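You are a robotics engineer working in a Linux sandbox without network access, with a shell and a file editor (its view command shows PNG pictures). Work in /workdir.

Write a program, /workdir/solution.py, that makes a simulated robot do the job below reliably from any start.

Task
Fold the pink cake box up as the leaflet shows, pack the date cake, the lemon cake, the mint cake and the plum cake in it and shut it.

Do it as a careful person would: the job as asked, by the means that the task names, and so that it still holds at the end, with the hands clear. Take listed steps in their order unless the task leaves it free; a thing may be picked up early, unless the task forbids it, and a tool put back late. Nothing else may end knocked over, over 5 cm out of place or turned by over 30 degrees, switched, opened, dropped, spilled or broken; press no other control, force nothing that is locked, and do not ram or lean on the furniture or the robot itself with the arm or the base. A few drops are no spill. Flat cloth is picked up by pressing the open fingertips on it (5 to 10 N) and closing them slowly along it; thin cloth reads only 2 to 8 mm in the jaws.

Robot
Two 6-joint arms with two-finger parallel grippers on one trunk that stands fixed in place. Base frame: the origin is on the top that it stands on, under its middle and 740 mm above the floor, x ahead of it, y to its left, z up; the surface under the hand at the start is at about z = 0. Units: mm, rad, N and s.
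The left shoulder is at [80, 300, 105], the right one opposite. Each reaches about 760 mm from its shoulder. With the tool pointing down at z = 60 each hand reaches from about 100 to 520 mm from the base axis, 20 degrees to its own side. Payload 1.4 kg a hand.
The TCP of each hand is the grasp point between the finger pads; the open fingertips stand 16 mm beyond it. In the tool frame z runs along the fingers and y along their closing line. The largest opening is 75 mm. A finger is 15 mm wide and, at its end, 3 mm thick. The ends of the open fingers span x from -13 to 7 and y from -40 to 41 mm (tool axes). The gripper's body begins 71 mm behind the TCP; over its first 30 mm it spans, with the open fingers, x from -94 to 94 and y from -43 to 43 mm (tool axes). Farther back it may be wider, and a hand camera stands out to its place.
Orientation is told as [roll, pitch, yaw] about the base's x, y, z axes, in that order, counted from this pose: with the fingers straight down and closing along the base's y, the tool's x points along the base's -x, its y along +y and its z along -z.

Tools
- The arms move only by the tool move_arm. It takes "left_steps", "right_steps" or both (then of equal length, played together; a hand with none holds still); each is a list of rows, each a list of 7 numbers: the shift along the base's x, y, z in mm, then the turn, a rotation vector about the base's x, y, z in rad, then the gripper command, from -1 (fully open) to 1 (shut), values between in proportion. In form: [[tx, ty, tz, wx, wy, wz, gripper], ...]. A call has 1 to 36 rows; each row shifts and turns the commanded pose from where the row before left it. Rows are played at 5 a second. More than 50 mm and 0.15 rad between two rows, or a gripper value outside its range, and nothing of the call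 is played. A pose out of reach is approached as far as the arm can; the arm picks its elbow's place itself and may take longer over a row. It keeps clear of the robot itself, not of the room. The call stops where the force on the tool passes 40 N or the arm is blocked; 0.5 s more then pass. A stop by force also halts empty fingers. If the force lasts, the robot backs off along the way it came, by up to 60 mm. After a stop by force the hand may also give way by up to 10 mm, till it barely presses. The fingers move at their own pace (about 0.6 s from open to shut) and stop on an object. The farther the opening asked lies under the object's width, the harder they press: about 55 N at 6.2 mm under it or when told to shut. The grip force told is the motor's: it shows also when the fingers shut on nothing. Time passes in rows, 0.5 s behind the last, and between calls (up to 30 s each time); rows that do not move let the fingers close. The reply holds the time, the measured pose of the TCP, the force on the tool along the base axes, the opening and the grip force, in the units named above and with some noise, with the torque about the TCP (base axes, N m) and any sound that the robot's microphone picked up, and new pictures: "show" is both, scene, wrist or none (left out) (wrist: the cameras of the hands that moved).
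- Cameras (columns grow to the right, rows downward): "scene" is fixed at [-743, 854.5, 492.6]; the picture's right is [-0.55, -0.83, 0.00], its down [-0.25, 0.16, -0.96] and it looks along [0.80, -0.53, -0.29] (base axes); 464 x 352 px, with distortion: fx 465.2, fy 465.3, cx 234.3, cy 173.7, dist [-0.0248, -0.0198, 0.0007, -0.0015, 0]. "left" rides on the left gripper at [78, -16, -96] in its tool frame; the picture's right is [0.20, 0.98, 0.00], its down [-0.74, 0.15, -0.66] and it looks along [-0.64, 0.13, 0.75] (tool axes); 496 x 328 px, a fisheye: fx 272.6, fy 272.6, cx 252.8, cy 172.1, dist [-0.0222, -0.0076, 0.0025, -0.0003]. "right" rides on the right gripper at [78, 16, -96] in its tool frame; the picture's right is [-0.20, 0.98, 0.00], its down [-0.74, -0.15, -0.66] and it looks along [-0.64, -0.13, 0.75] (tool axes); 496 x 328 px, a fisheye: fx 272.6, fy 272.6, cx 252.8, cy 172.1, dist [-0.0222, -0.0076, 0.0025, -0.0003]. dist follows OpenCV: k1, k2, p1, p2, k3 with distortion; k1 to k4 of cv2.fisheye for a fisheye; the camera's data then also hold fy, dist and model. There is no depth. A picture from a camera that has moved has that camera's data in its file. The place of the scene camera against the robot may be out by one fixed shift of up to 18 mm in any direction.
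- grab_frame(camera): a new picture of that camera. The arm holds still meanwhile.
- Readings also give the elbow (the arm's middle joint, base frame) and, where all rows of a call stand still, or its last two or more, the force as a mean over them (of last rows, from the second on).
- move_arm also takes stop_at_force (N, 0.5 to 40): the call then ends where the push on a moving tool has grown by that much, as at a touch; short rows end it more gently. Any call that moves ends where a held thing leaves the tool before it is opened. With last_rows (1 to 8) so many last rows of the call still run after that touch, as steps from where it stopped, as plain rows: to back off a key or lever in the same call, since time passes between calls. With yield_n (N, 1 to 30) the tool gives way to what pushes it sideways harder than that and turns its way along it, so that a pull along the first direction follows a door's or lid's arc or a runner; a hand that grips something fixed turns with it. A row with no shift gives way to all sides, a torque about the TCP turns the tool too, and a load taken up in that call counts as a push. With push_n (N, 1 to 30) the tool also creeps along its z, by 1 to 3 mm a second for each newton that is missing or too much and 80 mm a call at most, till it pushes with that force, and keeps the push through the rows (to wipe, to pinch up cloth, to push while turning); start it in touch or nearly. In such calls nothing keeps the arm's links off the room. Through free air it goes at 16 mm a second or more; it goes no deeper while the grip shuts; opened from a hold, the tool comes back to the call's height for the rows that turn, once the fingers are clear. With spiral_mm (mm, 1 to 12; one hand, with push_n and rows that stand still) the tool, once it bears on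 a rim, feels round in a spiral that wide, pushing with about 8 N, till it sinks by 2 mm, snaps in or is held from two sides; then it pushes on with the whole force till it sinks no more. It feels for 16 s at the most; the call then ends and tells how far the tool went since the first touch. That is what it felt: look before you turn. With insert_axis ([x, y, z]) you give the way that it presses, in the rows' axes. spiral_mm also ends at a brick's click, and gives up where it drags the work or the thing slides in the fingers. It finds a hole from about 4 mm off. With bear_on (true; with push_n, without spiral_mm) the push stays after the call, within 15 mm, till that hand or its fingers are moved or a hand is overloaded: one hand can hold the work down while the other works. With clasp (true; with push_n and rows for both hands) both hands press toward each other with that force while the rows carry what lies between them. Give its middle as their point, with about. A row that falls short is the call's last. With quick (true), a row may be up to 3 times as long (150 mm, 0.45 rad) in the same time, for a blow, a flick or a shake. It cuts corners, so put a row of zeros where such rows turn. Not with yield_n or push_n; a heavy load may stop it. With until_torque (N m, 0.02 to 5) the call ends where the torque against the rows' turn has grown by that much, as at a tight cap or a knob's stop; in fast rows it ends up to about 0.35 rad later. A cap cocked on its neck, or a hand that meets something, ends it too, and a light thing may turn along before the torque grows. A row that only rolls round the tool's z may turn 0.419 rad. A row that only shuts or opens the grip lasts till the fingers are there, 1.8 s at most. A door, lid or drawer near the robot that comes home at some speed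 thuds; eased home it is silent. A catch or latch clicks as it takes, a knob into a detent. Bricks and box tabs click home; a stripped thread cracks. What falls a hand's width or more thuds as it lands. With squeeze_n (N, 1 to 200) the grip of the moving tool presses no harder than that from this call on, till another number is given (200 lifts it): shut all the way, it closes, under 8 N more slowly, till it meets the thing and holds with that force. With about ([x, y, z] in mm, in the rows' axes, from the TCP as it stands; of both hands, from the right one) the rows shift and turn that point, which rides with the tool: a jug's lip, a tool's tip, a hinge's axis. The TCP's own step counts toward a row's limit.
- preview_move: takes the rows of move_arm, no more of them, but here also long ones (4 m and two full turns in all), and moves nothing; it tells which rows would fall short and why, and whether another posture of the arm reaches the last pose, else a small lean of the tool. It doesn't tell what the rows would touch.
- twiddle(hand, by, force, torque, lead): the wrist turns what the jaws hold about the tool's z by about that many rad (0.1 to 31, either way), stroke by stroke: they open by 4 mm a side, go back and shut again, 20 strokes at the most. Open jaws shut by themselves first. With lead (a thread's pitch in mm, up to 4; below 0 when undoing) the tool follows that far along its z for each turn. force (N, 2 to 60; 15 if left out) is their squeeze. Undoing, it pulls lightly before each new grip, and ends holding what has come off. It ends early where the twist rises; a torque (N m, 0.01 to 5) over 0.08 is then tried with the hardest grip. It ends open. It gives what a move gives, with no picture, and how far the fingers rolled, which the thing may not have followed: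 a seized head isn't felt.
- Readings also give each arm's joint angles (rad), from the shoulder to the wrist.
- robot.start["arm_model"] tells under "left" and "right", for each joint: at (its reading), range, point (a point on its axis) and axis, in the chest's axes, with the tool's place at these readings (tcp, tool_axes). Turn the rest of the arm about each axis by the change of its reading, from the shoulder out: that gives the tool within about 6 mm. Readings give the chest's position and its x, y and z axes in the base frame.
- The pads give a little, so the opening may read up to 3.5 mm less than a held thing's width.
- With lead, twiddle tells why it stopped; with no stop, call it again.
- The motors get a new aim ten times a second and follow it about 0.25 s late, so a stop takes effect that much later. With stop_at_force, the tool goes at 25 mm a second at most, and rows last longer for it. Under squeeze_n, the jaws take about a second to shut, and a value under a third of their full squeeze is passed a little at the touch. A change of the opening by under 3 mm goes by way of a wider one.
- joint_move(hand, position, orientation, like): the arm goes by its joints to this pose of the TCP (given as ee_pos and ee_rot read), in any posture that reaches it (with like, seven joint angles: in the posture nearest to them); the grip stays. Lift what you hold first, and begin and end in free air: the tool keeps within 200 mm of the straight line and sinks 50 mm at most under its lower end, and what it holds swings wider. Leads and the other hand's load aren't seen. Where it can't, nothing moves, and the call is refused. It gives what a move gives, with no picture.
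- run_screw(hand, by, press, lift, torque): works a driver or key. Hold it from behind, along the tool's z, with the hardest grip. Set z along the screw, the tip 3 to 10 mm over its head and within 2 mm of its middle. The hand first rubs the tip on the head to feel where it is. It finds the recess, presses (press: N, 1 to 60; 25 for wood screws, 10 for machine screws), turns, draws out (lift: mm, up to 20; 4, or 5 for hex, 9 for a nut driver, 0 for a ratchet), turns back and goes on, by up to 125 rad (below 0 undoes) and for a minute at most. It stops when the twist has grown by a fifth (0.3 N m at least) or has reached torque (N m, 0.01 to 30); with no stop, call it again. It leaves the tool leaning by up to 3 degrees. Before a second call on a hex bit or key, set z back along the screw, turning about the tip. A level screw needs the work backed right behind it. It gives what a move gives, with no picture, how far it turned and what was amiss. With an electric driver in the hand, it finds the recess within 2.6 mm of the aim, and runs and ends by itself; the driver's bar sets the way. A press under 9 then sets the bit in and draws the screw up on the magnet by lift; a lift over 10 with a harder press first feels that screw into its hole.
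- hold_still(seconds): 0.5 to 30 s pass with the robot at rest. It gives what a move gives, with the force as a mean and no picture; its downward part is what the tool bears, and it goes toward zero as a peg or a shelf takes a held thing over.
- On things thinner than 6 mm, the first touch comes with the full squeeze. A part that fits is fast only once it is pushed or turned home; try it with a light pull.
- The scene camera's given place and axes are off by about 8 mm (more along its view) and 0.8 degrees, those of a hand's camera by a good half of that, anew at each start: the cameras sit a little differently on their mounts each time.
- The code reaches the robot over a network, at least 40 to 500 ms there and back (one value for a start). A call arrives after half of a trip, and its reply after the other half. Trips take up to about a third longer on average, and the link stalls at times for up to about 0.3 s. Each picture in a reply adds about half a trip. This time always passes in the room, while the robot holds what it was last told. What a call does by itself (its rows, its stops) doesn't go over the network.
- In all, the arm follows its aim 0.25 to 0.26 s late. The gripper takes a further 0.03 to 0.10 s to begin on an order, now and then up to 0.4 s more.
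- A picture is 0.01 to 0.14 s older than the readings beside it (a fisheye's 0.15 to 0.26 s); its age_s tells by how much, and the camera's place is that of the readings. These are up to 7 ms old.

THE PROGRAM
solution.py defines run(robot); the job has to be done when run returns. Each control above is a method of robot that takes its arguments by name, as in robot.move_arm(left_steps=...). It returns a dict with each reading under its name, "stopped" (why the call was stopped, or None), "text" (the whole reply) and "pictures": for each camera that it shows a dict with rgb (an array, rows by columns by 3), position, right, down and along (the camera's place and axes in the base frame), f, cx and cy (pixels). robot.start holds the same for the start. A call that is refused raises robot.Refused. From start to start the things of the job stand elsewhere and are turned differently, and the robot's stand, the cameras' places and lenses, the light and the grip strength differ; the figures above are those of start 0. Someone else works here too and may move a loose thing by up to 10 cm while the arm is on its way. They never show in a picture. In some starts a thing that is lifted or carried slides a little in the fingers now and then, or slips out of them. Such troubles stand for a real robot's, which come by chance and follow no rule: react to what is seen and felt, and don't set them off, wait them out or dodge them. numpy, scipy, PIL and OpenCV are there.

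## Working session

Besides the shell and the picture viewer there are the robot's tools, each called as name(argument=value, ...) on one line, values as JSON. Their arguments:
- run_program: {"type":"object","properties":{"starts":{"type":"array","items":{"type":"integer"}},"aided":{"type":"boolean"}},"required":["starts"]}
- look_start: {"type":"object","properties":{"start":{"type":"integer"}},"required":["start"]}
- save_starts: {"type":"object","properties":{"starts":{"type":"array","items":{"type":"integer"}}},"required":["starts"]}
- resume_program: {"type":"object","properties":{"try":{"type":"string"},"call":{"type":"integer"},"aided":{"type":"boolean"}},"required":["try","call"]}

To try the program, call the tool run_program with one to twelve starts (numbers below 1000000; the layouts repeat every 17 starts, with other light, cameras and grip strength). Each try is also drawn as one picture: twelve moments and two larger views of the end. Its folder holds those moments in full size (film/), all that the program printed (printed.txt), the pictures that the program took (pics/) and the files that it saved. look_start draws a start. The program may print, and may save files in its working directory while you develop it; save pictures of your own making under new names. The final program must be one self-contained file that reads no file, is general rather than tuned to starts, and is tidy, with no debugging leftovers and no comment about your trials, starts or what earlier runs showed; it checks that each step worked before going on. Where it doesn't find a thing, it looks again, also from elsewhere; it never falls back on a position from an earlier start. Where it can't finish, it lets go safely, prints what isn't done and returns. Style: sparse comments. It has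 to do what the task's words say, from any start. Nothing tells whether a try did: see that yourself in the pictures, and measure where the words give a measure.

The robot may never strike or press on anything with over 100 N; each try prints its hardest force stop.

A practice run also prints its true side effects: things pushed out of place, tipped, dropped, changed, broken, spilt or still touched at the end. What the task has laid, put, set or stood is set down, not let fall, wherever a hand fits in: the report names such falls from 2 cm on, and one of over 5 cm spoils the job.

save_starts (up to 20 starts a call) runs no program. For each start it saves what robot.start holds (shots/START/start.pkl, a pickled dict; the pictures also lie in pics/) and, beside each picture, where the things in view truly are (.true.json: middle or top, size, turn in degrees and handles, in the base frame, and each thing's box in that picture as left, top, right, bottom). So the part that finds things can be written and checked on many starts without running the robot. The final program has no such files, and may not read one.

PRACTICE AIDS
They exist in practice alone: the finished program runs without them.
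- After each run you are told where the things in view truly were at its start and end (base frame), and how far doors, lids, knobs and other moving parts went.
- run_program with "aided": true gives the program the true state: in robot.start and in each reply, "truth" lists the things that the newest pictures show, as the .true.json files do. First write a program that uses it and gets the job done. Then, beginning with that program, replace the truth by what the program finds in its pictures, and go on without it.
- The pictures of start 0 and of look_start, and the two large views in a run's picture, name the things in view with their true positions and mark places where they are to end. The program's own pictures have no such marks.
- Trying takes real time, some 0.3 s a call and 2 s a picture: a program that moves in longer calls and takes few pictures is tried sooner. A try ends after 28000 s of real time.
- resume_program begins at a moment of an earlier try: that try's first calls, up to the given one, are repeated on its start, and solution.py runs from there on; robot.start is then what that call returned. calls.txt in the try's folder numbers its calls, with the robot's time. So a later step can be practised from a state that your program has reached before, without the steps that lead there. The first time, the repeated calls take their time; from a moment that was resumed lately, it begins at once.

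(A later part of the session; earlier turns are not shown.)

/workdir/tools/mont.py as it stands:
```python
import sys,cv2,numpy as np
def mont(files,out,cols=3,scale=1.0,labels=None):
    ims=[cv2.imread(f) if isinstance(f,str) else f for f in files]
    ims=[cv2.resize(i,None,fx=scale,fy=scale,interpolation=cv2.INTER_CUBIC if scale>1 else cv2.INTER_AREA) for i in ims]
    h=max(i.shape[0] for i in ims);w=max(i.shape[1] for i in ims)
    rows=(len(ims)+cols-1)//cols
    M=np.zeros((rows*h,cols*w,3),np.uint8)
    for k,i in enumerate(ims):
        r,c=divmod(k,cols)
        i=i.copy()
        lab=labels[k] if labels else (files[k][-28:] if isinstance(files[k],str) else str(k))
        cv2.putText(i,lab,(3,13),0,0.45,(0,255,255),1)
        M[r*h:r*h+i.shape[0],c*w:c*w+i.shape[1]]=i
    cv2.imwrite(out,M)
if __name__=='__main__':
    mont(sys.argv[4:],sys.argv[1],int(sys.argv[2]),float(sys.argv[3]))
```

View /workdir/view/a.png

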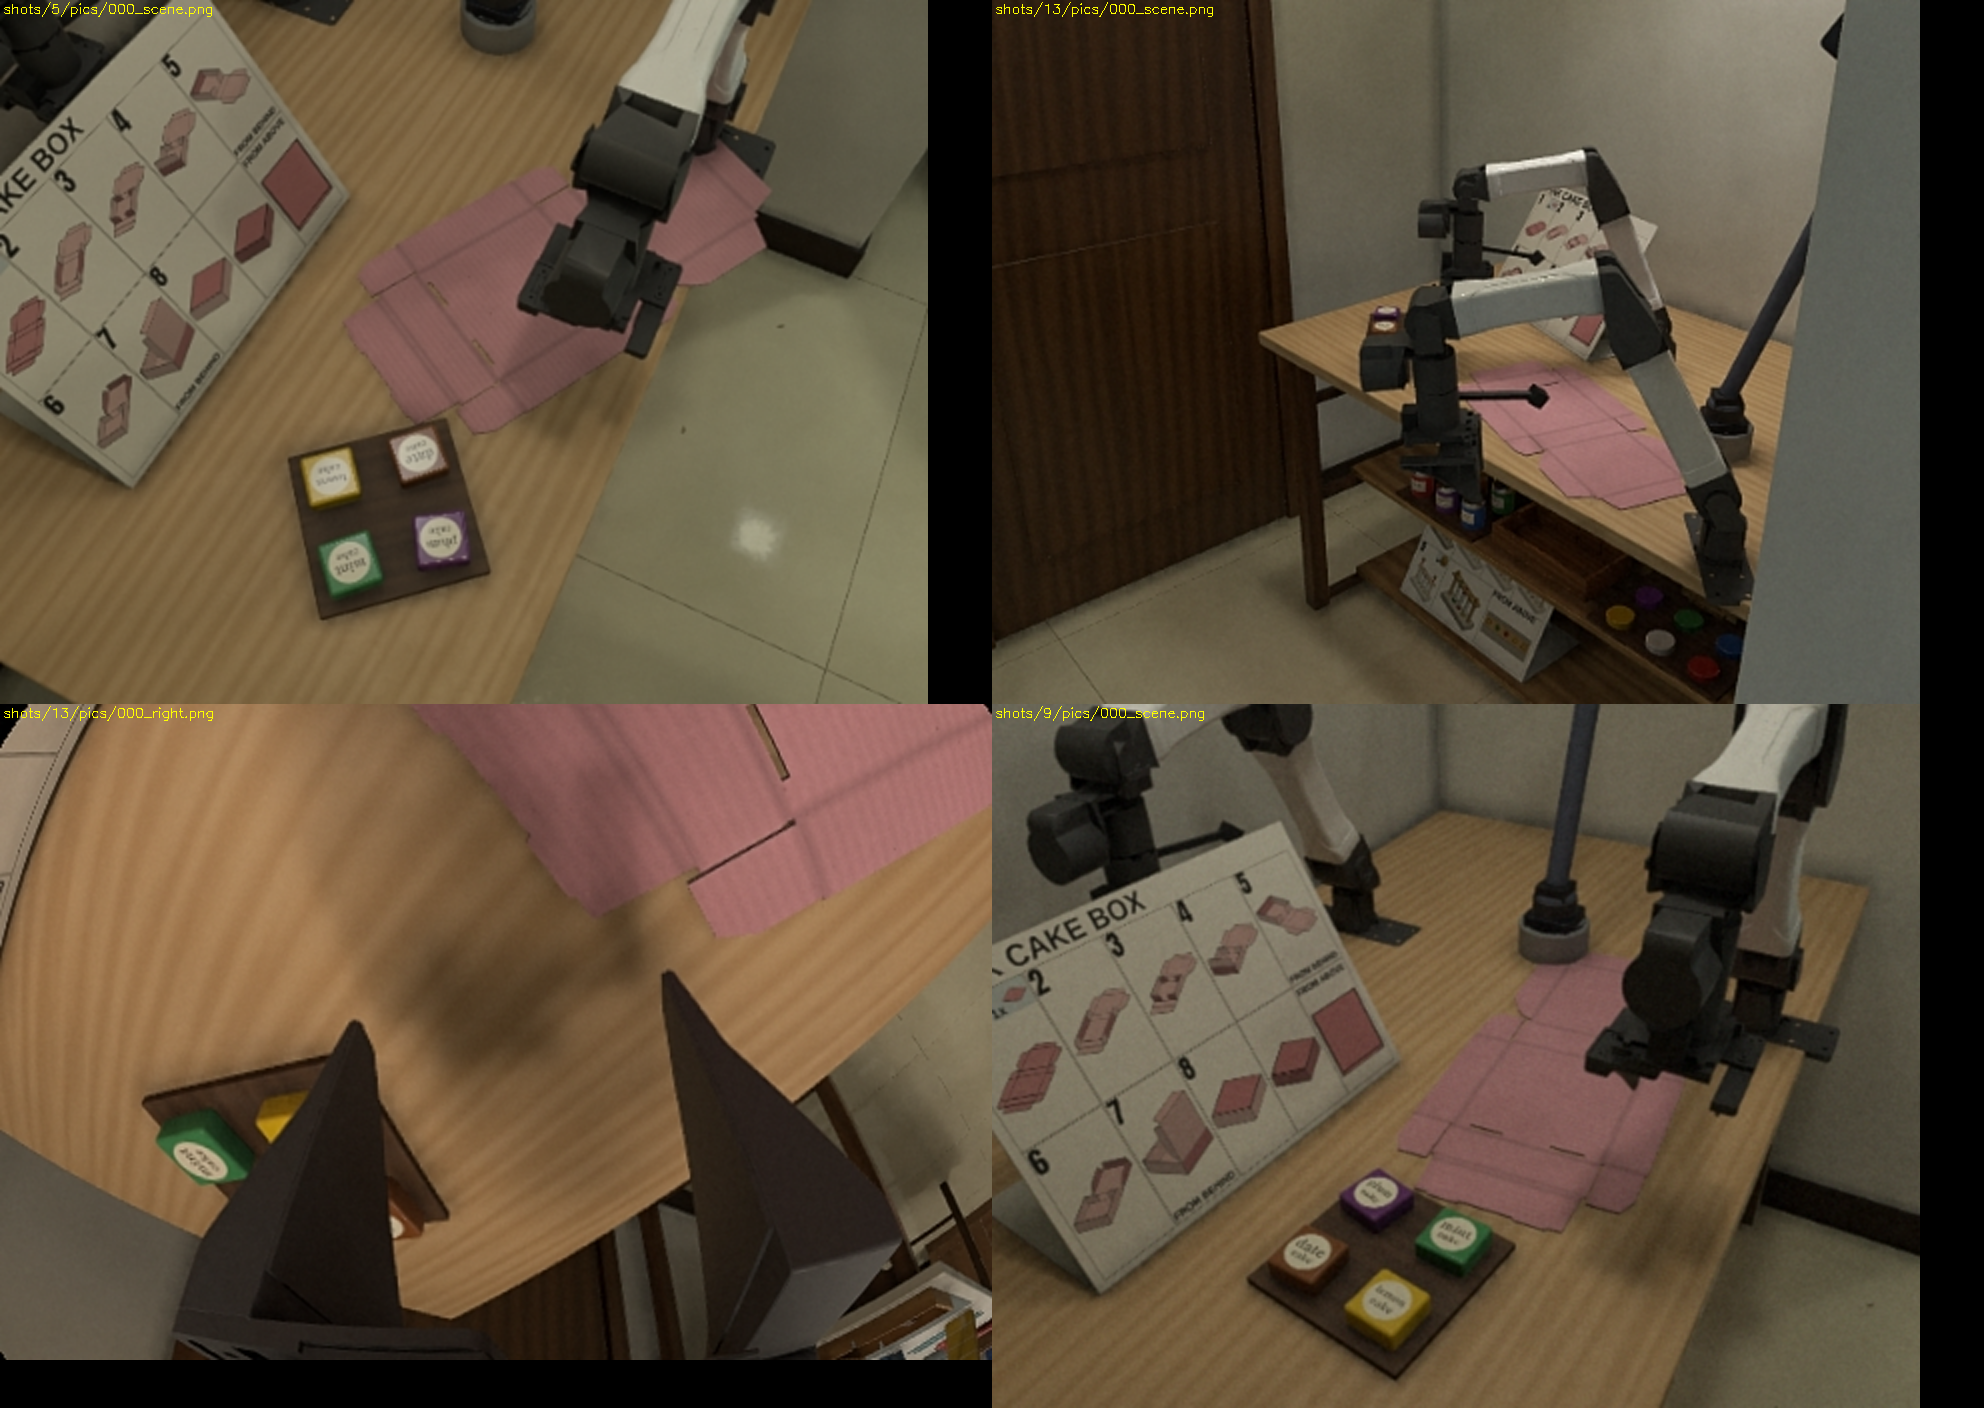

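```bash
cd /workdir; mkdir -p src; cat > src/kin.py <<'E'
import numpy as np
import cv2
from scipy.spatial.transform import Rotation as Rot

ACTIVE = [0, 1, 3, 4, 5, 6]
DOWN = np.diag([-1.0, 1.0, -1.0])


def unit(v):
    v = np.asarray(v, float)
    return v / np.linalg.norm(v)


def rot(v):
    return cv2.Rodrigues(np.asarray(v, float))[0]


def rotvec(R):
    return Rot.from_matrix(R).as_rotvec()


def frame(z, y):
    z = unit(z)
    y = unit(np.asarray(y, float) - z * np.dot(y, z))
    return np.column_stack([np.cross(y, z), y, z])


def rpy_to_R(rpy):
    return Rot.from_euler('xyz', rpy).as_matrix() @ DOWN


def R_to_rpy(R):
    return Rot.from_matrix(R @ DOWN).as_euler('xyz')


class Chain:
    def __init__(self, start, side):
        m = start['arm_model'][side]
        o = np.array(start['chest position'], float)
        self.at = np.array(m['at'])[ACTIVE]
        self.lo, self.hi = np.array(m['range'])[ACTIVE].T
        self.point = np.array(m['point'])[ACTIVE] + o
        self.axis = np.array([unit(a) for a in np.array(m['axis'])[ACTIVE]])
        self.tcp = np.array(m['tcp']) + o
        u, _, vt = np.linalg.svd(np.array(m['tool_axes']).T)
        self.R = u @ vt

    def fk(self, q, full=False):
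        R, t = np.eye(3), np.zeros(3)
        pts, axes = [], []
        for p, a, d in zip(self.point, self.axis, q - self.at):
            pts.append(R @ p + t)
            axes.append(R @ a)
            Rj = rot(a * d)
            t = t + R @ (p - Rj @ p)
            R = R @ Rj
        if full:
            return R @ self.tcp + t, R @ self.R, np.array(pts), np.array(axes)
        return R @ self.tcp + t, R @ self.R

    def jac(self, q):
        p, R, pts, axes = self.fk(q, True)
        return p, R, np.vstack([np.cross(axes, p - pts).T, axes.T])

    def ik(self, p, R, q, iters=40):
        q = np.array(q, float)
        w = np.array([1, 1, 1, 200, 200, 200.0])
        for _ in range(iters):
            pc, Rc, J = self.jac(q)
            e = np.r_[p - pc, cv2.Rodrigues(R @ Rc.T)[0].ravel()] * w
            if np.abs(e).max() < 0.05:
                break
            J = J * w[:, None]
            dq = np.linalg.solve(J.T @ J + 30 * np.eye(6), J.T @ e)
            q = np.clip(q + dq * min(1, 0.4 / np.abs(dq).max()), self.lo, self.hi)
        return q, np.linalg.norm(e)
E
python3 - <<'E'
import sys,pickle; sys.path.insert(0,'src')
from kin import *
np.set_printoptions(precision=2,suppress=True,linewidth=150)
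d=pickle.load(open('shots/9/start.pkl','rb'))
for side in ['left','right']:
    c=Chain(d,side)
    print(c.fk(c.at), rpy_to_R(d[side+'_ee_rot']))
    print(c.fk(np.array([0,0,np.pi/2,0,np.pi/2,0]),True))
c=Chain(d,'left')
# leaflet view
pic=d['pictures']['left']; p,R=c.fk(c.at)
Rc=R.T@np.column_stack([pic['right'],pic['down'],pic['along']]); tc=R.T@(pic['position']-p)
print(Rc,tc)
for x in [400,470,535,600,670]:
  for z in [120,220]:
    for yaw in [-90]:
     for tilt in [0,20,-20]:
        Rt=rot([0,0,np.radians(yaw)])@rot([0,-np.radians(tilt),0])@DOWN
        q,e=c.ik(np.array([x,0,z]),Rt,c.at); print(x,z,tilt,q,round(e,1))
E
```

```text
(array([392.7, 295.9, 121.6]), array([[-1.  , -0.  , -0.02],
       [-0.  ,  1.  , -0.01],
       [ 0.02, -0.01, -1.  ]])) [[-1.   -0.   -0.02]
 [-0.    1.   -0.01]
 [ 0.02 -0.01 -1.  ]]
(array([565.15, 300.08, 385.09]), array([[-0., -0.,  1.],
       [ 0.,  1.,  0.],
       [-1.,  0., -0.]]), array([[ 60.  , 300.1 ,  64.2 ],
       [ 80.  , 300.06, 105.1 ],
       [ 79.95, 300.12, 369.13],
       [324.93, 300.1 , 429.09],
       [398.91, 300.09, 468.66],
       [434.16, 300.13, 429.09]]), array([[ 0.,  0., -1.],
       [-0.,  1.,  0.],
       [-0.,  1., -0.],
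       [-0.,  1., -0.],
       [ 0., -0.,  1.],
       [-1., -0.,  0.]]))
(array([ 397.8, -295.6,  124.4]), array([[-1.  , -0.  , -0.01],
       [-0.  ,  1.  ,  0.01],
       [ 0.01,  0.01, -1.  ]])) [[-1.   -0.   -0.01]
 [-0.    1.    0.01]
 [ 0.01  0.01 -1.  ]]
(array([ 565.28, -299.93,  385.14]), array([[-0., -0.,  1.],
       [-0.,  1.,  0.],
       [-1., -0., -0.]]), array([[  60.  , -299.9 ,   64.2 ],
       [  80.  , -299.87,  105.1 ],
       [  80.04, -299.85,  369.14],
       [ 324.96, -299.9 ,  429.11],
       [ 398.94, -299.93,  468.61],
       [ 434.27, -299.92,  429.18]]), array([[ 0.,  0.,  1.],
       [-0.,  1.,  0.],
       [-0.,  1., -0.],
       [-0.,  1.,  0.],
       [-0., -0., -1.],
       [ 1.,  0., -0.]]))
[[ 0.2  -0.74 -0.64]
 [ 0.98  0.15  0.13]
 [ 0.   -0.66  0.75]] [ 79.25 -16.65 -96.73]
400 120 0 [ 0.79  1.12  0.1   1.54  1.57 -0.78] 54.4
400 120 20 [ 0.7   0.65  0.98  1.29  1.31 -0.84] 0.0
400 120 -20 [ 0.87  1.2   0.03  1.54  1.8  -0.68] 123.8
400 220 0 [ 0.79  0.95  0.03  1.54  1.57 -0.78] 118.4
400 220 20 [ 0.7   0.92  0.06  1.54  1.31 -0.84] 66.5
400 220 -20 [ 0.87  0.74  0.61  1.38  1.81 -0.71] 155.6
470 120 0 [ 0.7   1.18  0.03  1.54  1.57 -0.88] 67.0
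470 120 20 [ 0.61  1.15  0.06  1.54  1.29 -0.93] 16.9
470 120 -20 [ 0.77  0.96  0.61  1.36  1.83 -0.81] 100.2
470 220 0 [ 0.7   0.78  0.54  1.36  1.57 -0.87] 103.6
470 220 20 [ 0.61  0.99  0.03  1.54  1.29 -0.93] 66.8
470 220 -20 [ 0.75  0.84  0.51  1.36  1.81 -0.77] 148.4
535 120 0 [ 0.63  0.97  0.55  1.34  1.57 -0.95] 72.6
535 120 20 [ 0.54  1.2   0.03  1.54  1.27 -1.  ] 44.3
535 120 -20 [ 0.69  1.04  0.51  1.35  1.82 -0.84] 111.3
535 220 0 [ 0.62  0.84  0.51  1.35  1.56 -0.92] 110.8
535 220 20 [ 0.54  0.81  0.51  1.35  1.27 -0.99] 78.5
535 220 -20 [ 0.67  0.88  0.51  1.35  1.81 -0.82] 150.8
600 120 0 [ 0.56  1.03  0.51  1.34  1.56 -0.98] 111.3
600 120 20 [ 0.48  1.01  0.51  1.33  1.26 -1.04] 93.8
600 120 -20 [ 0.62  1.07  0.51  1.34  1.81 -0.87] 140.4
600 220 0 [ 0.55  0.88  0.51  1.34  1.55 -0.94] 142.7
600 220 20 [ 0.48  0.86  0.51  1.34  1.26 -1.01] 118.8
600 220 -20 [ 0.6   0.92  0.51  1.35  1.79 -0.83] 176.3
670 120 0 [ 0.5   1.06  0.51  1.34  1.55 -0.97] 169.6
670 120 20 [ 0.43  1.04  0.51  1.33  1.26 -1.04] 157.3
670 120 -20 [ 0.55  1.09  0.51  1.34  1.8  -0.86] 191.8
670 220 0 [ 0.49  0.92  0.51  1.34  1.54 -0.92] 195.1
670 220 20 [ 0.42  0.91  0.51  1.33  1.26 -0.99] 177.2
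670 220 -20 [ 0.53  0.96  0.51  1.34  1.78 -0.82] 222.0
```

```bash
cd /workdir; sed -i 's/self.lo, self.hi = np.array(m\[.range.\])\[ACTIVE\].T/&\n        self.lo[2] = 0.3/' src/kin.py; cat > src/t1.py <<'E'

import os, time
def show(r, side):
    print(r['time'], r[side+'_ee_pos'], r[side+'_ee_rot'], r[side+'_ft_force'], r[side+'_joint angles'], r['stopped'])

def run(robot):
    np.set_printoptions(precision=2, suppress=True, linewidth=150)
    print(os.getcwd(), os.listdir('.'))
    r = robot.start
    print(r.keys())
    side = 'left'
    ch = Chain(r, side)
    pc = np.array(r['left_ee_pos']); Rc = rpy_to_R(r['left_ee_rot'])
    def go(p, R, g=-1, **kw):
        nonlocal pc, Rc
        dp = np.array(p) - pc; dw = rotvec(R @ Rc.T)
        n = int(max(np.linalg.norm(dp) / 30, np.linalg.norm(dw) / 0.12)) + 1
        rows = [list(dp / n) + list(dw / n) + [g]] * n
        r = robot.move_arm(left_steps=rows, **kw)
        pc = np.array(p, float); Rc = R
        print('cmd', pc, R_to_rpy(R), ch.ik(pc, R, ch.at)); show(r, side)
        return r
    r = go(pc + [0, 0, 50], Rc)
    print(r['text']); print(r.keys())
    go(pc, Rc); go(pc, Rc); go(pc, Rc)
    a = np.radians(167 - 180)
    ex = np.array([np.cos(a), np.sin(a), 0]); ey = np.array([-np.sin(a), np.cos(a), 0])
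    c = np.array([375, -181, 0])
    R = rot([0, 0, a - np.pi / 2]) @ rot([0, -np.radians(40), 0]) @ DOWN
    for z, d in [(200, 110), (90, 140)]:
        for s in ([-120, 0, 120] if z > 150 else [120, 0, -120]):
            go(c + s * ex + d * ey + [0, 0, z], R)
            robot.grab_frame(camera='left')
    R = rot([0, 0, -0.7]) @ rot([0, np.radians(20), 0]) @ DOWN
    go([250, 150, 200], R, show='both')
    print(robot.preview_move(left_steps=[[0,0,300,0,0,0,0]]))
E
cat src/kin.py src/t1.py > solution.py
```

```text
(no output)
```

run_program(starts=[0], aided=true)

```text
start 0: the program ran to its end; ended at 20 s after 18 calls; force stops 0; side effects: none; picture: runs/003_start0/film.png
truly, at the start (base frame, mm): pink cake box middle [216.0, 151.0, 2.0], turned 114.0 degrees; date cake middle [523.0, 265.0, 20.0], turned -136.0 degrees; lemon cake middle [455.0, 206.0, 20.0], turned -140.0 degrees; mint cake middle [513.0, 138.0, 20.0], turned -136.0 degrees; plum cake middle [582.0, 196.0, 20.0], turned -148.0 degrees; pink cake box inner wall middle [366.0, 219.0, 2.0], turned to 0.0 degrees (shut 90.0, open 0.0); cake box leaflet middle [375.0, -181.0, 133.0], turned 167.0 degrees; pink cake box wall top middle [342.0, 208.0, 2.0], turned to -0.0 degrees (shut 90.0, open 0.0); pink cake box right front ear middle [275.0, 294.0, 2.0], turned to -0.0 degrees (shut 90.0, open 0.0); pink cake box front wall middle [317.0, 197.0, 2.0], turned to -0.0 degrees (shut 90.0, open 0.0); cake board middle [518.0, 201.0, 5.0], turned -140.0 degrees; pink cake box left front ear middle [362.0, 102.0, 2.0], turned to -0.0 degrees (shut 90.0, open 0.0); pink cake box right side middle [172.0, 248.0, 2.0], turned to 0.0 degrees (shut 90.0, open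 0.0); pink cake box left side middle [259.0, 55.0, 2.0], turned to 0.0 degrees (shut 90.0, open 0.0); pink cake box right back ear middle [72.0, 202.0, 2.0], turned to 0.0 degrees (shut 90.0, open 0.0); pink cake box left back ear middle [159.0, 10.0, 2.0], turned to 0.0 degrees (shut 90.0, open 0.0)
truly, at the end (base frame, mm): pink cake box middle [216.0, 151.0, 2.0], turned 114.0 degrees; date cake middle [523.0, 265.0, 20.0], turned -136.0 degrees; pink cake box inside top [214.0, 151.0, 3.0], turned 114.0 degrees; lemon cake middle [455.0, 206.0, 20.0], turned -140.0 degrees; mint cake middle [513.0, 138.0, 20.0], turned -136.0 degrees; plum cake middle [582.0, 196.0, 20.0], turned -148.0 degrees; cake box leaflet middle [375.0, -181.0, 133.0], turned 167.0 degrees; pink cake box back wall middle [115.0, 106.0, 2.0], turned to -0.0 degrees (shut 90.0, open 0.0); pink cake box right back ear middle [72.0, 202.0, 2.0], turned to 0.0 degrees (shut 90.0, open 0.0); pink cake box right side middle [172.0, 248.0, 2.0], turned to 0.0 degrees (shut 90.0, open 0.0); pink cake box left back ear middle [159.0, 10.0, 2.0], turned to 0.0 degrees (shut 90.0, open 0.0); pink cake box left side middle [259.0, 55.0, 2.0], turned to 0.0 degrees (shut 90.0, open 0.0); pink cake box lid middle [19.0, 62.0, 2.0], turned to 0.0 degrees (shut 90.0, open 0.0); pink cake box front wall middle [317.0, 197.0, 2.0], turned to -0.0 degrees (shut 90.0, open 0.0); pink cake box right lid wing middle [-24.0, 148.0, 2.0], turned to 0.0 degrees (shut 90.0, open 0.0); pink cake box right front ear middle [275.0, 294.0, 2.0], turned to -0.0 degrees (shut 90.0, open 0.0)
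truly, parts that move: pink cake box inner wall turns from 90 (shut) to 0 (open) degrees: 0 at the start, 0 to 0 on the way, 0 at the end; pink cake box wall top turns from 90 (shut) to 0 (open) degrees: -0 at the start, -0 to -0 on the way, -0 at the end; pink cake box right front ear turns from 90 (shut) to 0 (open) degrees: -0 at the start, -0 to -0 on the way, -0 at the end; pink cake box front wall turns from 90 (shut) to 0 (open) degrees: -0 at the start, -0 to -0 on the way, -0 at the end; pink cake box left front ear turns from 90 (shut) to 0 (open) degrees: -0 at the start, -0 to -0 on the way, -0 at the end; pink cake box right side turns from 90 (shut) to 0 (open) degrees: 0 at the start, 0 to 0 on the way, 0 at the end; pink cake box left side turns from 90 (shut) to 0 (open) degrees: 0 at the start, 0 to 0 on the way, 0 at the end; pink cake box right back ear turns from 90 (shut) to 0 (open) degrees: 0 at the start, 0 to 0 on the way, 0 at the end
136.0, 'tilt': 0, 'foot_top_z': [9.0, 31.0]}, {'name': 'pink cake box inside', 'top': [214.0, 151.0, 3.0], 'size': [136.0, 136.0], 'yaw': 114.0}, {'name': 'lemon cake', 'centre': [455.0, 206.0, 20.0], 'size': [52.0, 52.0, 22.0], 'yaw': -140.0, 'tilt': 0, 'foot_top_z': [9.0, 31.0]}, {'name': 'mint cake', 'centre': [513.0, 138.0, 20.0], 'size': [52.0, 52.0, 22.0], 'yaw': -136.0, 'tilt': 0, 'foot_top_z': [9.0, 31.0]}, {'name': 'plum cake', 'centre': [582.0, 196.0, 20.0], 'size': [52.0, 52.0, 22.0], 'yaw': -148.0, 'tilt': 0, 'foot_top_z': [9.0, 31.0]}, {'name': 'cake box leaflet', 'centre': [375.0, -181.0, 133.0], 'size': [420.0, 193.0, 265.0], 'yaw': 167.0, 'tilt': 0, 'foot_top_z': [0.0, 265.0]}, {'name': 'pink cake box back wall', 'centre': [115.0, 106.0, 2.0], 'moves': 'turns', 'axis': [-0.41, 0.91, 0.0], 'pivot':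 [137.0, 116.0, 2.0], 'now': -0.0, 'shut_open': [90.0, 0.0]}, {'name': 'pink cake box right back ear', 'centre': [72.0, 202.0, 2.0], 'handles': [[55.0, 190.0, 2.0]], 'moves': 'turns', 'axis': [-0.41, 0.91, 0.0], 'pivot': [96.0, 214.0, 2.0], 'now': 0.0, 'shut_open': [90.0, 0.0]}, {'name': 'pink cake box right side', 'centre': [172.0, 248.0, 2.0], 'moves': 'turns', 'axis': [0.91, 0.41, 0.0], 'pivot': [182.0, 226.0, 2.0], 'now': 0.0, 'shut_open': [90.0, 0.0]}, {'name': 'pink cake box left back ear', 'centre': [159.0, 10.0, 2.0], 'handles': [[136.0, 10.0, 2.0]], 'moves': 'turns', 'axis': [-0.41, 0.91, 0.0], 'pivot': [184.0, 20.0, 2.0], 'now': 0.0, 'shut_open': [90.0, 0.0]}, {'name': 'pink cake box left side', 'centre': [259.0, 55.0, 2.0], 'moves': 'turns', 'axis': [-0.91, -0.41, 0.0], 'pivot': [249.0, 77.0, 2.0], 'now': 0.0, 'shut_open': [90.0, 0.0]}, {'name': 'pink cake box lid', 'centre': [19.0, 62.0, 2.0], 'moves': 'turns', 'axis': [-0.41, 0.91, 0.0], 'pivot': [93.0, 96.0, 2.0], 'now': 0.0, 'shut_open': [90.0, 0.0]}, {'name': 'pink cake box front wall', 'centre': [317.0, 197.0, 2.0], 'moves': 'turns', 'axis': [0.41, -0.91, 0.0], 'pivot': [295.0, 187.0, 2.0], 'now': -0.0, 'shut_open': [90.0, 0.0]}, {'name': 'pink cake box right lid wing', 'centre': [-24.0, 148.0, 2.0], 'handles': [[-39.0, 156.0, 2.0]], 'moves': 'turns', 'axis': [0.91, 0.41, 0.0], 'pivot': [-13.0, 132.0, 2.0], 'now': 0.0, 'shut_open': [90.0, 0.0]}, {'name': 'pink cake box right front ear', 'centre': [275.0, 294.0, 2.0], 'handles': [[297.0, 299.0, 2.0]], 'moves': 'turns', 'axis': [0.41, -0.91, 0.0], 'pivot': [248.0, 283.0, 2.0], 'now': -0.0, 'shut_open': [90.0, 0.0]}], 'pictures': {}}
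```

```bash
cd /workdir; ls -R runs/003_start0 | head -60; cut -c1-400 runs/003_start0/printed.txt; cat runs/003_start0/calls.txt | cut -c1-200; python3 tools/mont.py view/a.png 2 2 $(ls runs/003_start0/pics/*left.png | sed -n 2,7p)
```

```text
runs/003_start0:
calls.txt
film
film.png
pics
printed.txt
solution.py

runs/003_start0/film:
00_0s.png
01_0s.png
02_8s.png
03_8s.png
04_8s.png
05_13s.png
06_13s.png
07_19s.png
08_19s.png
09_19s.png
10_20s.png
11_20s.png

runs/003_start0/pics:
000_left.json
000_left.png
000_right.json
000_right.png
000_scene.json
000_scene.png
007_left.json
007_left.png
009_left.json
009_left.png
011_left.json
011_left.png
013_left.json
013_left.png
016_left.json
016_left.png
018_left.json
018_left.png
019_left.json
019_left.png
019_scene.json
019_scene.png
/workdir/runs/003_start0 ['.link', 'solution.py', 'printed.txt', 'pics']
dict_keys(['stopped', 'text', 'time', 'left_ee_pos', 'left_ee_rot', 'left_ft_force', 'left_moment', 'left_opening', 'left_grip_force', 'left_joint angles', 'left_elbow', 'right_ee_pos', 'right_ee_rot', 'right_ft_force', 'right_moment', 'right_opening', 'right_grip_force', 'right_joint angles', 'right_elbow', 'chest position', 'chest axes', 'truth', 'pictures', 'arm_model'])
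cmd [396.9 296.  175.8] [-0.01  0.01  0.  ] (array([0.01, 0.49, 1.01, 1.54, 1.56, 0.01]), np.float64(37.76857652463223))
1.0 [395.8, 295.3, 154.2] [-0.007, -0.004, 0.002] [-3.4, 0.1, -1.8] [0.009, 0.438, 0.0, 1.173, 1.527, 1.564, 0.012] None
time: 1.0
left_ee_pos: [395.8, 295.3, 154.2]
left_ee_rot: [-0.007, -0.004, 0.002]
left_ft_force: [-3.4, 0.1, -1.8]
left_moment: [0.0, -0.01, 0.02]
left_opening: 75.0
left_grip_force: 0.1
left_joint angles: [0.009, 0.438, 0.0, 1.173, 1.527, 1.564, 0.012]
left_elbow: [192.0, 299.1, 344.0]
left hand out of reach, approached as far as the arm can: row 2 (row 2: joint 4 at its end (1 is at the shoulder); short by 24.0 mm and 0.0 rad)
right_ee_pos: [304.2, -295.9, 127.3]
right_ee_rot: [0.005, 0.01, 0.0]
right_ft_force: [0.2, -0.4, -0.5]
right_moment: [0.01, 0.01, -0.02]
right_opening: 75.0
right_grip_force: 0.0
right_joint angles: [0.01, 0.072, 0.0, 1.745, 1.337, 1.564, 0.01]
right_elbow: [98.9, -299.9, 367.9]
left joints allow a turn about the tool's z of: [2.094, -2.094]
chest position: [-0.0, 0.0, 105.0]
chest axes: [[1.0, 0.0, 0.0], [0.0, 1.0, 0.0], [0.0, 0.0, 1.0]]
dict_keys(['stopped', 'text', 'time', 'left_ee_pos', 'left_ee_rot', 'left_ft_force', 'left_moment', 'left_opening', 'left_grip_force', 'left_joint angles', 'left_elbow', 'left hand out of reach, approached as far as the arm can', 'right_ee_pos', 'right_ee_rot', 'right_ft_force', 'right_moment', 'right_opening', 'right_grip_force', 'right_joint angles', 'right_elbow', "left joints allow a turn abou
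cmd [396.9 296.  175.8] [-0.01  0.01  0.  ] (array([0.01, 0.49, 1.01, 1.54, 1.56, 0.01]), np.float64(37.76857652463223))
1.9 [395.8, 295.3, 154.2] [-0.007, -0.004, 0.002] [-3.5, 0.4, -1.5] [0.009, 0.438, 0.0, 1.173, 1.527, 1.564, 0.012] None
cmd [396.9 296.  175.8] [-0.01  0.01  0.  ] (array([0.01, 0.49, 1.01, 1.54, 1.56, 0.01]), np.float64(37.76857652463223))
2.8 [395.9, 295.3, 154.2] [-0.007, -0.004, 0.002] [-2.8, 0.2, -0.9] [0.009, 0.438, 0.0, 1.173, 1.527, 1.564, 0.012] None
cmd [396.9 296.  175.8] [-0.01  0.01  0.  ] (array([0.01, 0.49, 1.01, 1.54, 1.56, 0.01]), np.float64(37.76857652463223))
3.7 [395.9, 295.3, 154.2] [-0.007, -0.005, 0.002] [-2.8, -0.1, -1.2] [0.009, 0.438, 0.0, 1.171, 1.527, 1.564, 0.012] None
cmd [282.82 -46.83 200.  ] [ 0.  -0.7 -1.8] (array([ 0.86,  0.26,  1.31,  1.12,  1.02, -0.81]), np.float64(0.0023162798069103923))
7.6 [281.7, -41.0, 175.1] [-0.011, -0.693, -1.778] [-1.2, 1.8, -0.8] [0.848, 0.223, 0.0, 1.447, 1.019, 1.026, -0.805] None
cmd [399.74 -73.82 200.  ] [ 0.  -0.7 -1.8] (array([ 0.7 ,  0.94,  0.3 ,  1.54,  0.96, -0.98]), np.float64(109.27430692261738))
9.5 [401.0, -73.7, 181.0] [0.03, -0.709, -1.813] [-2.5, 2.5, -1.1] [0.703, 0.826, 0.0, 0.489, 1.433, 0.965, -0.976] None
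cmd [ 516.67 -100.81  200.  ] [ 0.  -0.7 -1.8] (array([ 0.61,  1.48,  0.3 ,  1.54,  0.94, -1.06]), np.float64(366.36108178806967))
10.7 [415.2, -84.2, 179.7] [0.085, -0.728, -1.85] [-1.3, -0.7, -0.8] [0.7, 0.915, 0.0, 0.339, 1.45, 0.963, -0.977] None
cmd [523.42 -71.58  90.  ] [ 0.  -0.7 -1.8] (array([ 0.56,  1.55,  0.3 ,  1.54,  0.92, -1.13]), np.float64(221.7838294928769))
12.4 [412.7, -43.7, 60.1] [-0.014, -0.691, -1.785] [4.1, -2.9, 0.2] [0.635, 0.682, 0.0, 1.22, 0.929, 0.942, -1.052] None
cmd [406.49 -44.59  90.  ] [ 0.  -0.7 -1.8] (array([ 0.65,  0.64,  1.17,  1.  ,  0.94, -1.04]), np.float64(0.0014945912381777188))
14.2 [296.0, -17.2, 61.8] [-0.014, -0.705, -1.796] [2.1, -1.9, 0.7] [0.766, 0.246, 0.0, 1.873, 0.623, 0.974, -0.909] None
cmd [289.57 -17.59  90.  ] [ 0.  -0.7 -1.8] (array([ 0.79,  0.19,  1.82,  0.71,  0.99, -0.89]), np.float64(0.0012291424153144269))
16.1 [178.2, 10.5, 66.0] [-0.011, -0.702, -1.796] [1.8, -0.9, 0.1] [1.011, -0.15, 0.0, 2.286, 0.473, 1.089, -0.654] None
cmd [250. 150. 200.] [ 0.    0.35 -0.7 ] (array([ 0.68,  0.75,  0.3 ,  1.54,  1.58, -0.02]), np.float64(295.64076075354154))
19.3 [144.8, 145.7, 150.6] [-0.101, 0.145, -0.93] [-2.5, 0.4, -0.9] [0.962, -0.075, 0.0, 1.834, 1.524, 1.464, 0.031] None
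{'stopped': None, 'text': 'left hand would fall short: row 1 (row 1: joint 4 at its end (1 is at the shoulder); short by 301.0 mm and 0.0 rad; no clear posture reaches the last pose from here)', 'left hand would fall short': 'row 1 (row 1: joint 4 at its end (1 is at the shoulder); short by 301.0 mm and 0.0 rad; no clear posture reaches the last pose from here)', 'truth': [{'name': 'pink cake box'
1 1.0 s move_arm
2 1.9 s move_arm
3 2.8 s move_arm
4 3.7 s move_arm
5 7.6 s move_arm
6 7.8 s grab_frame
7 9.5 s move_arm
8 9.7 s grab_frame
9 10.7 s move_arm
10 10.9 s grab_frame
11 12.4 s move_arm
12 12.6 s grab_frame
13 14.2 s move_arm
14 14.4 s grab_frame
15 16.1 s move_arm
16 16.3 s grab_frame
17 19.3 s move_arm
18 19.6 s preview_move
```

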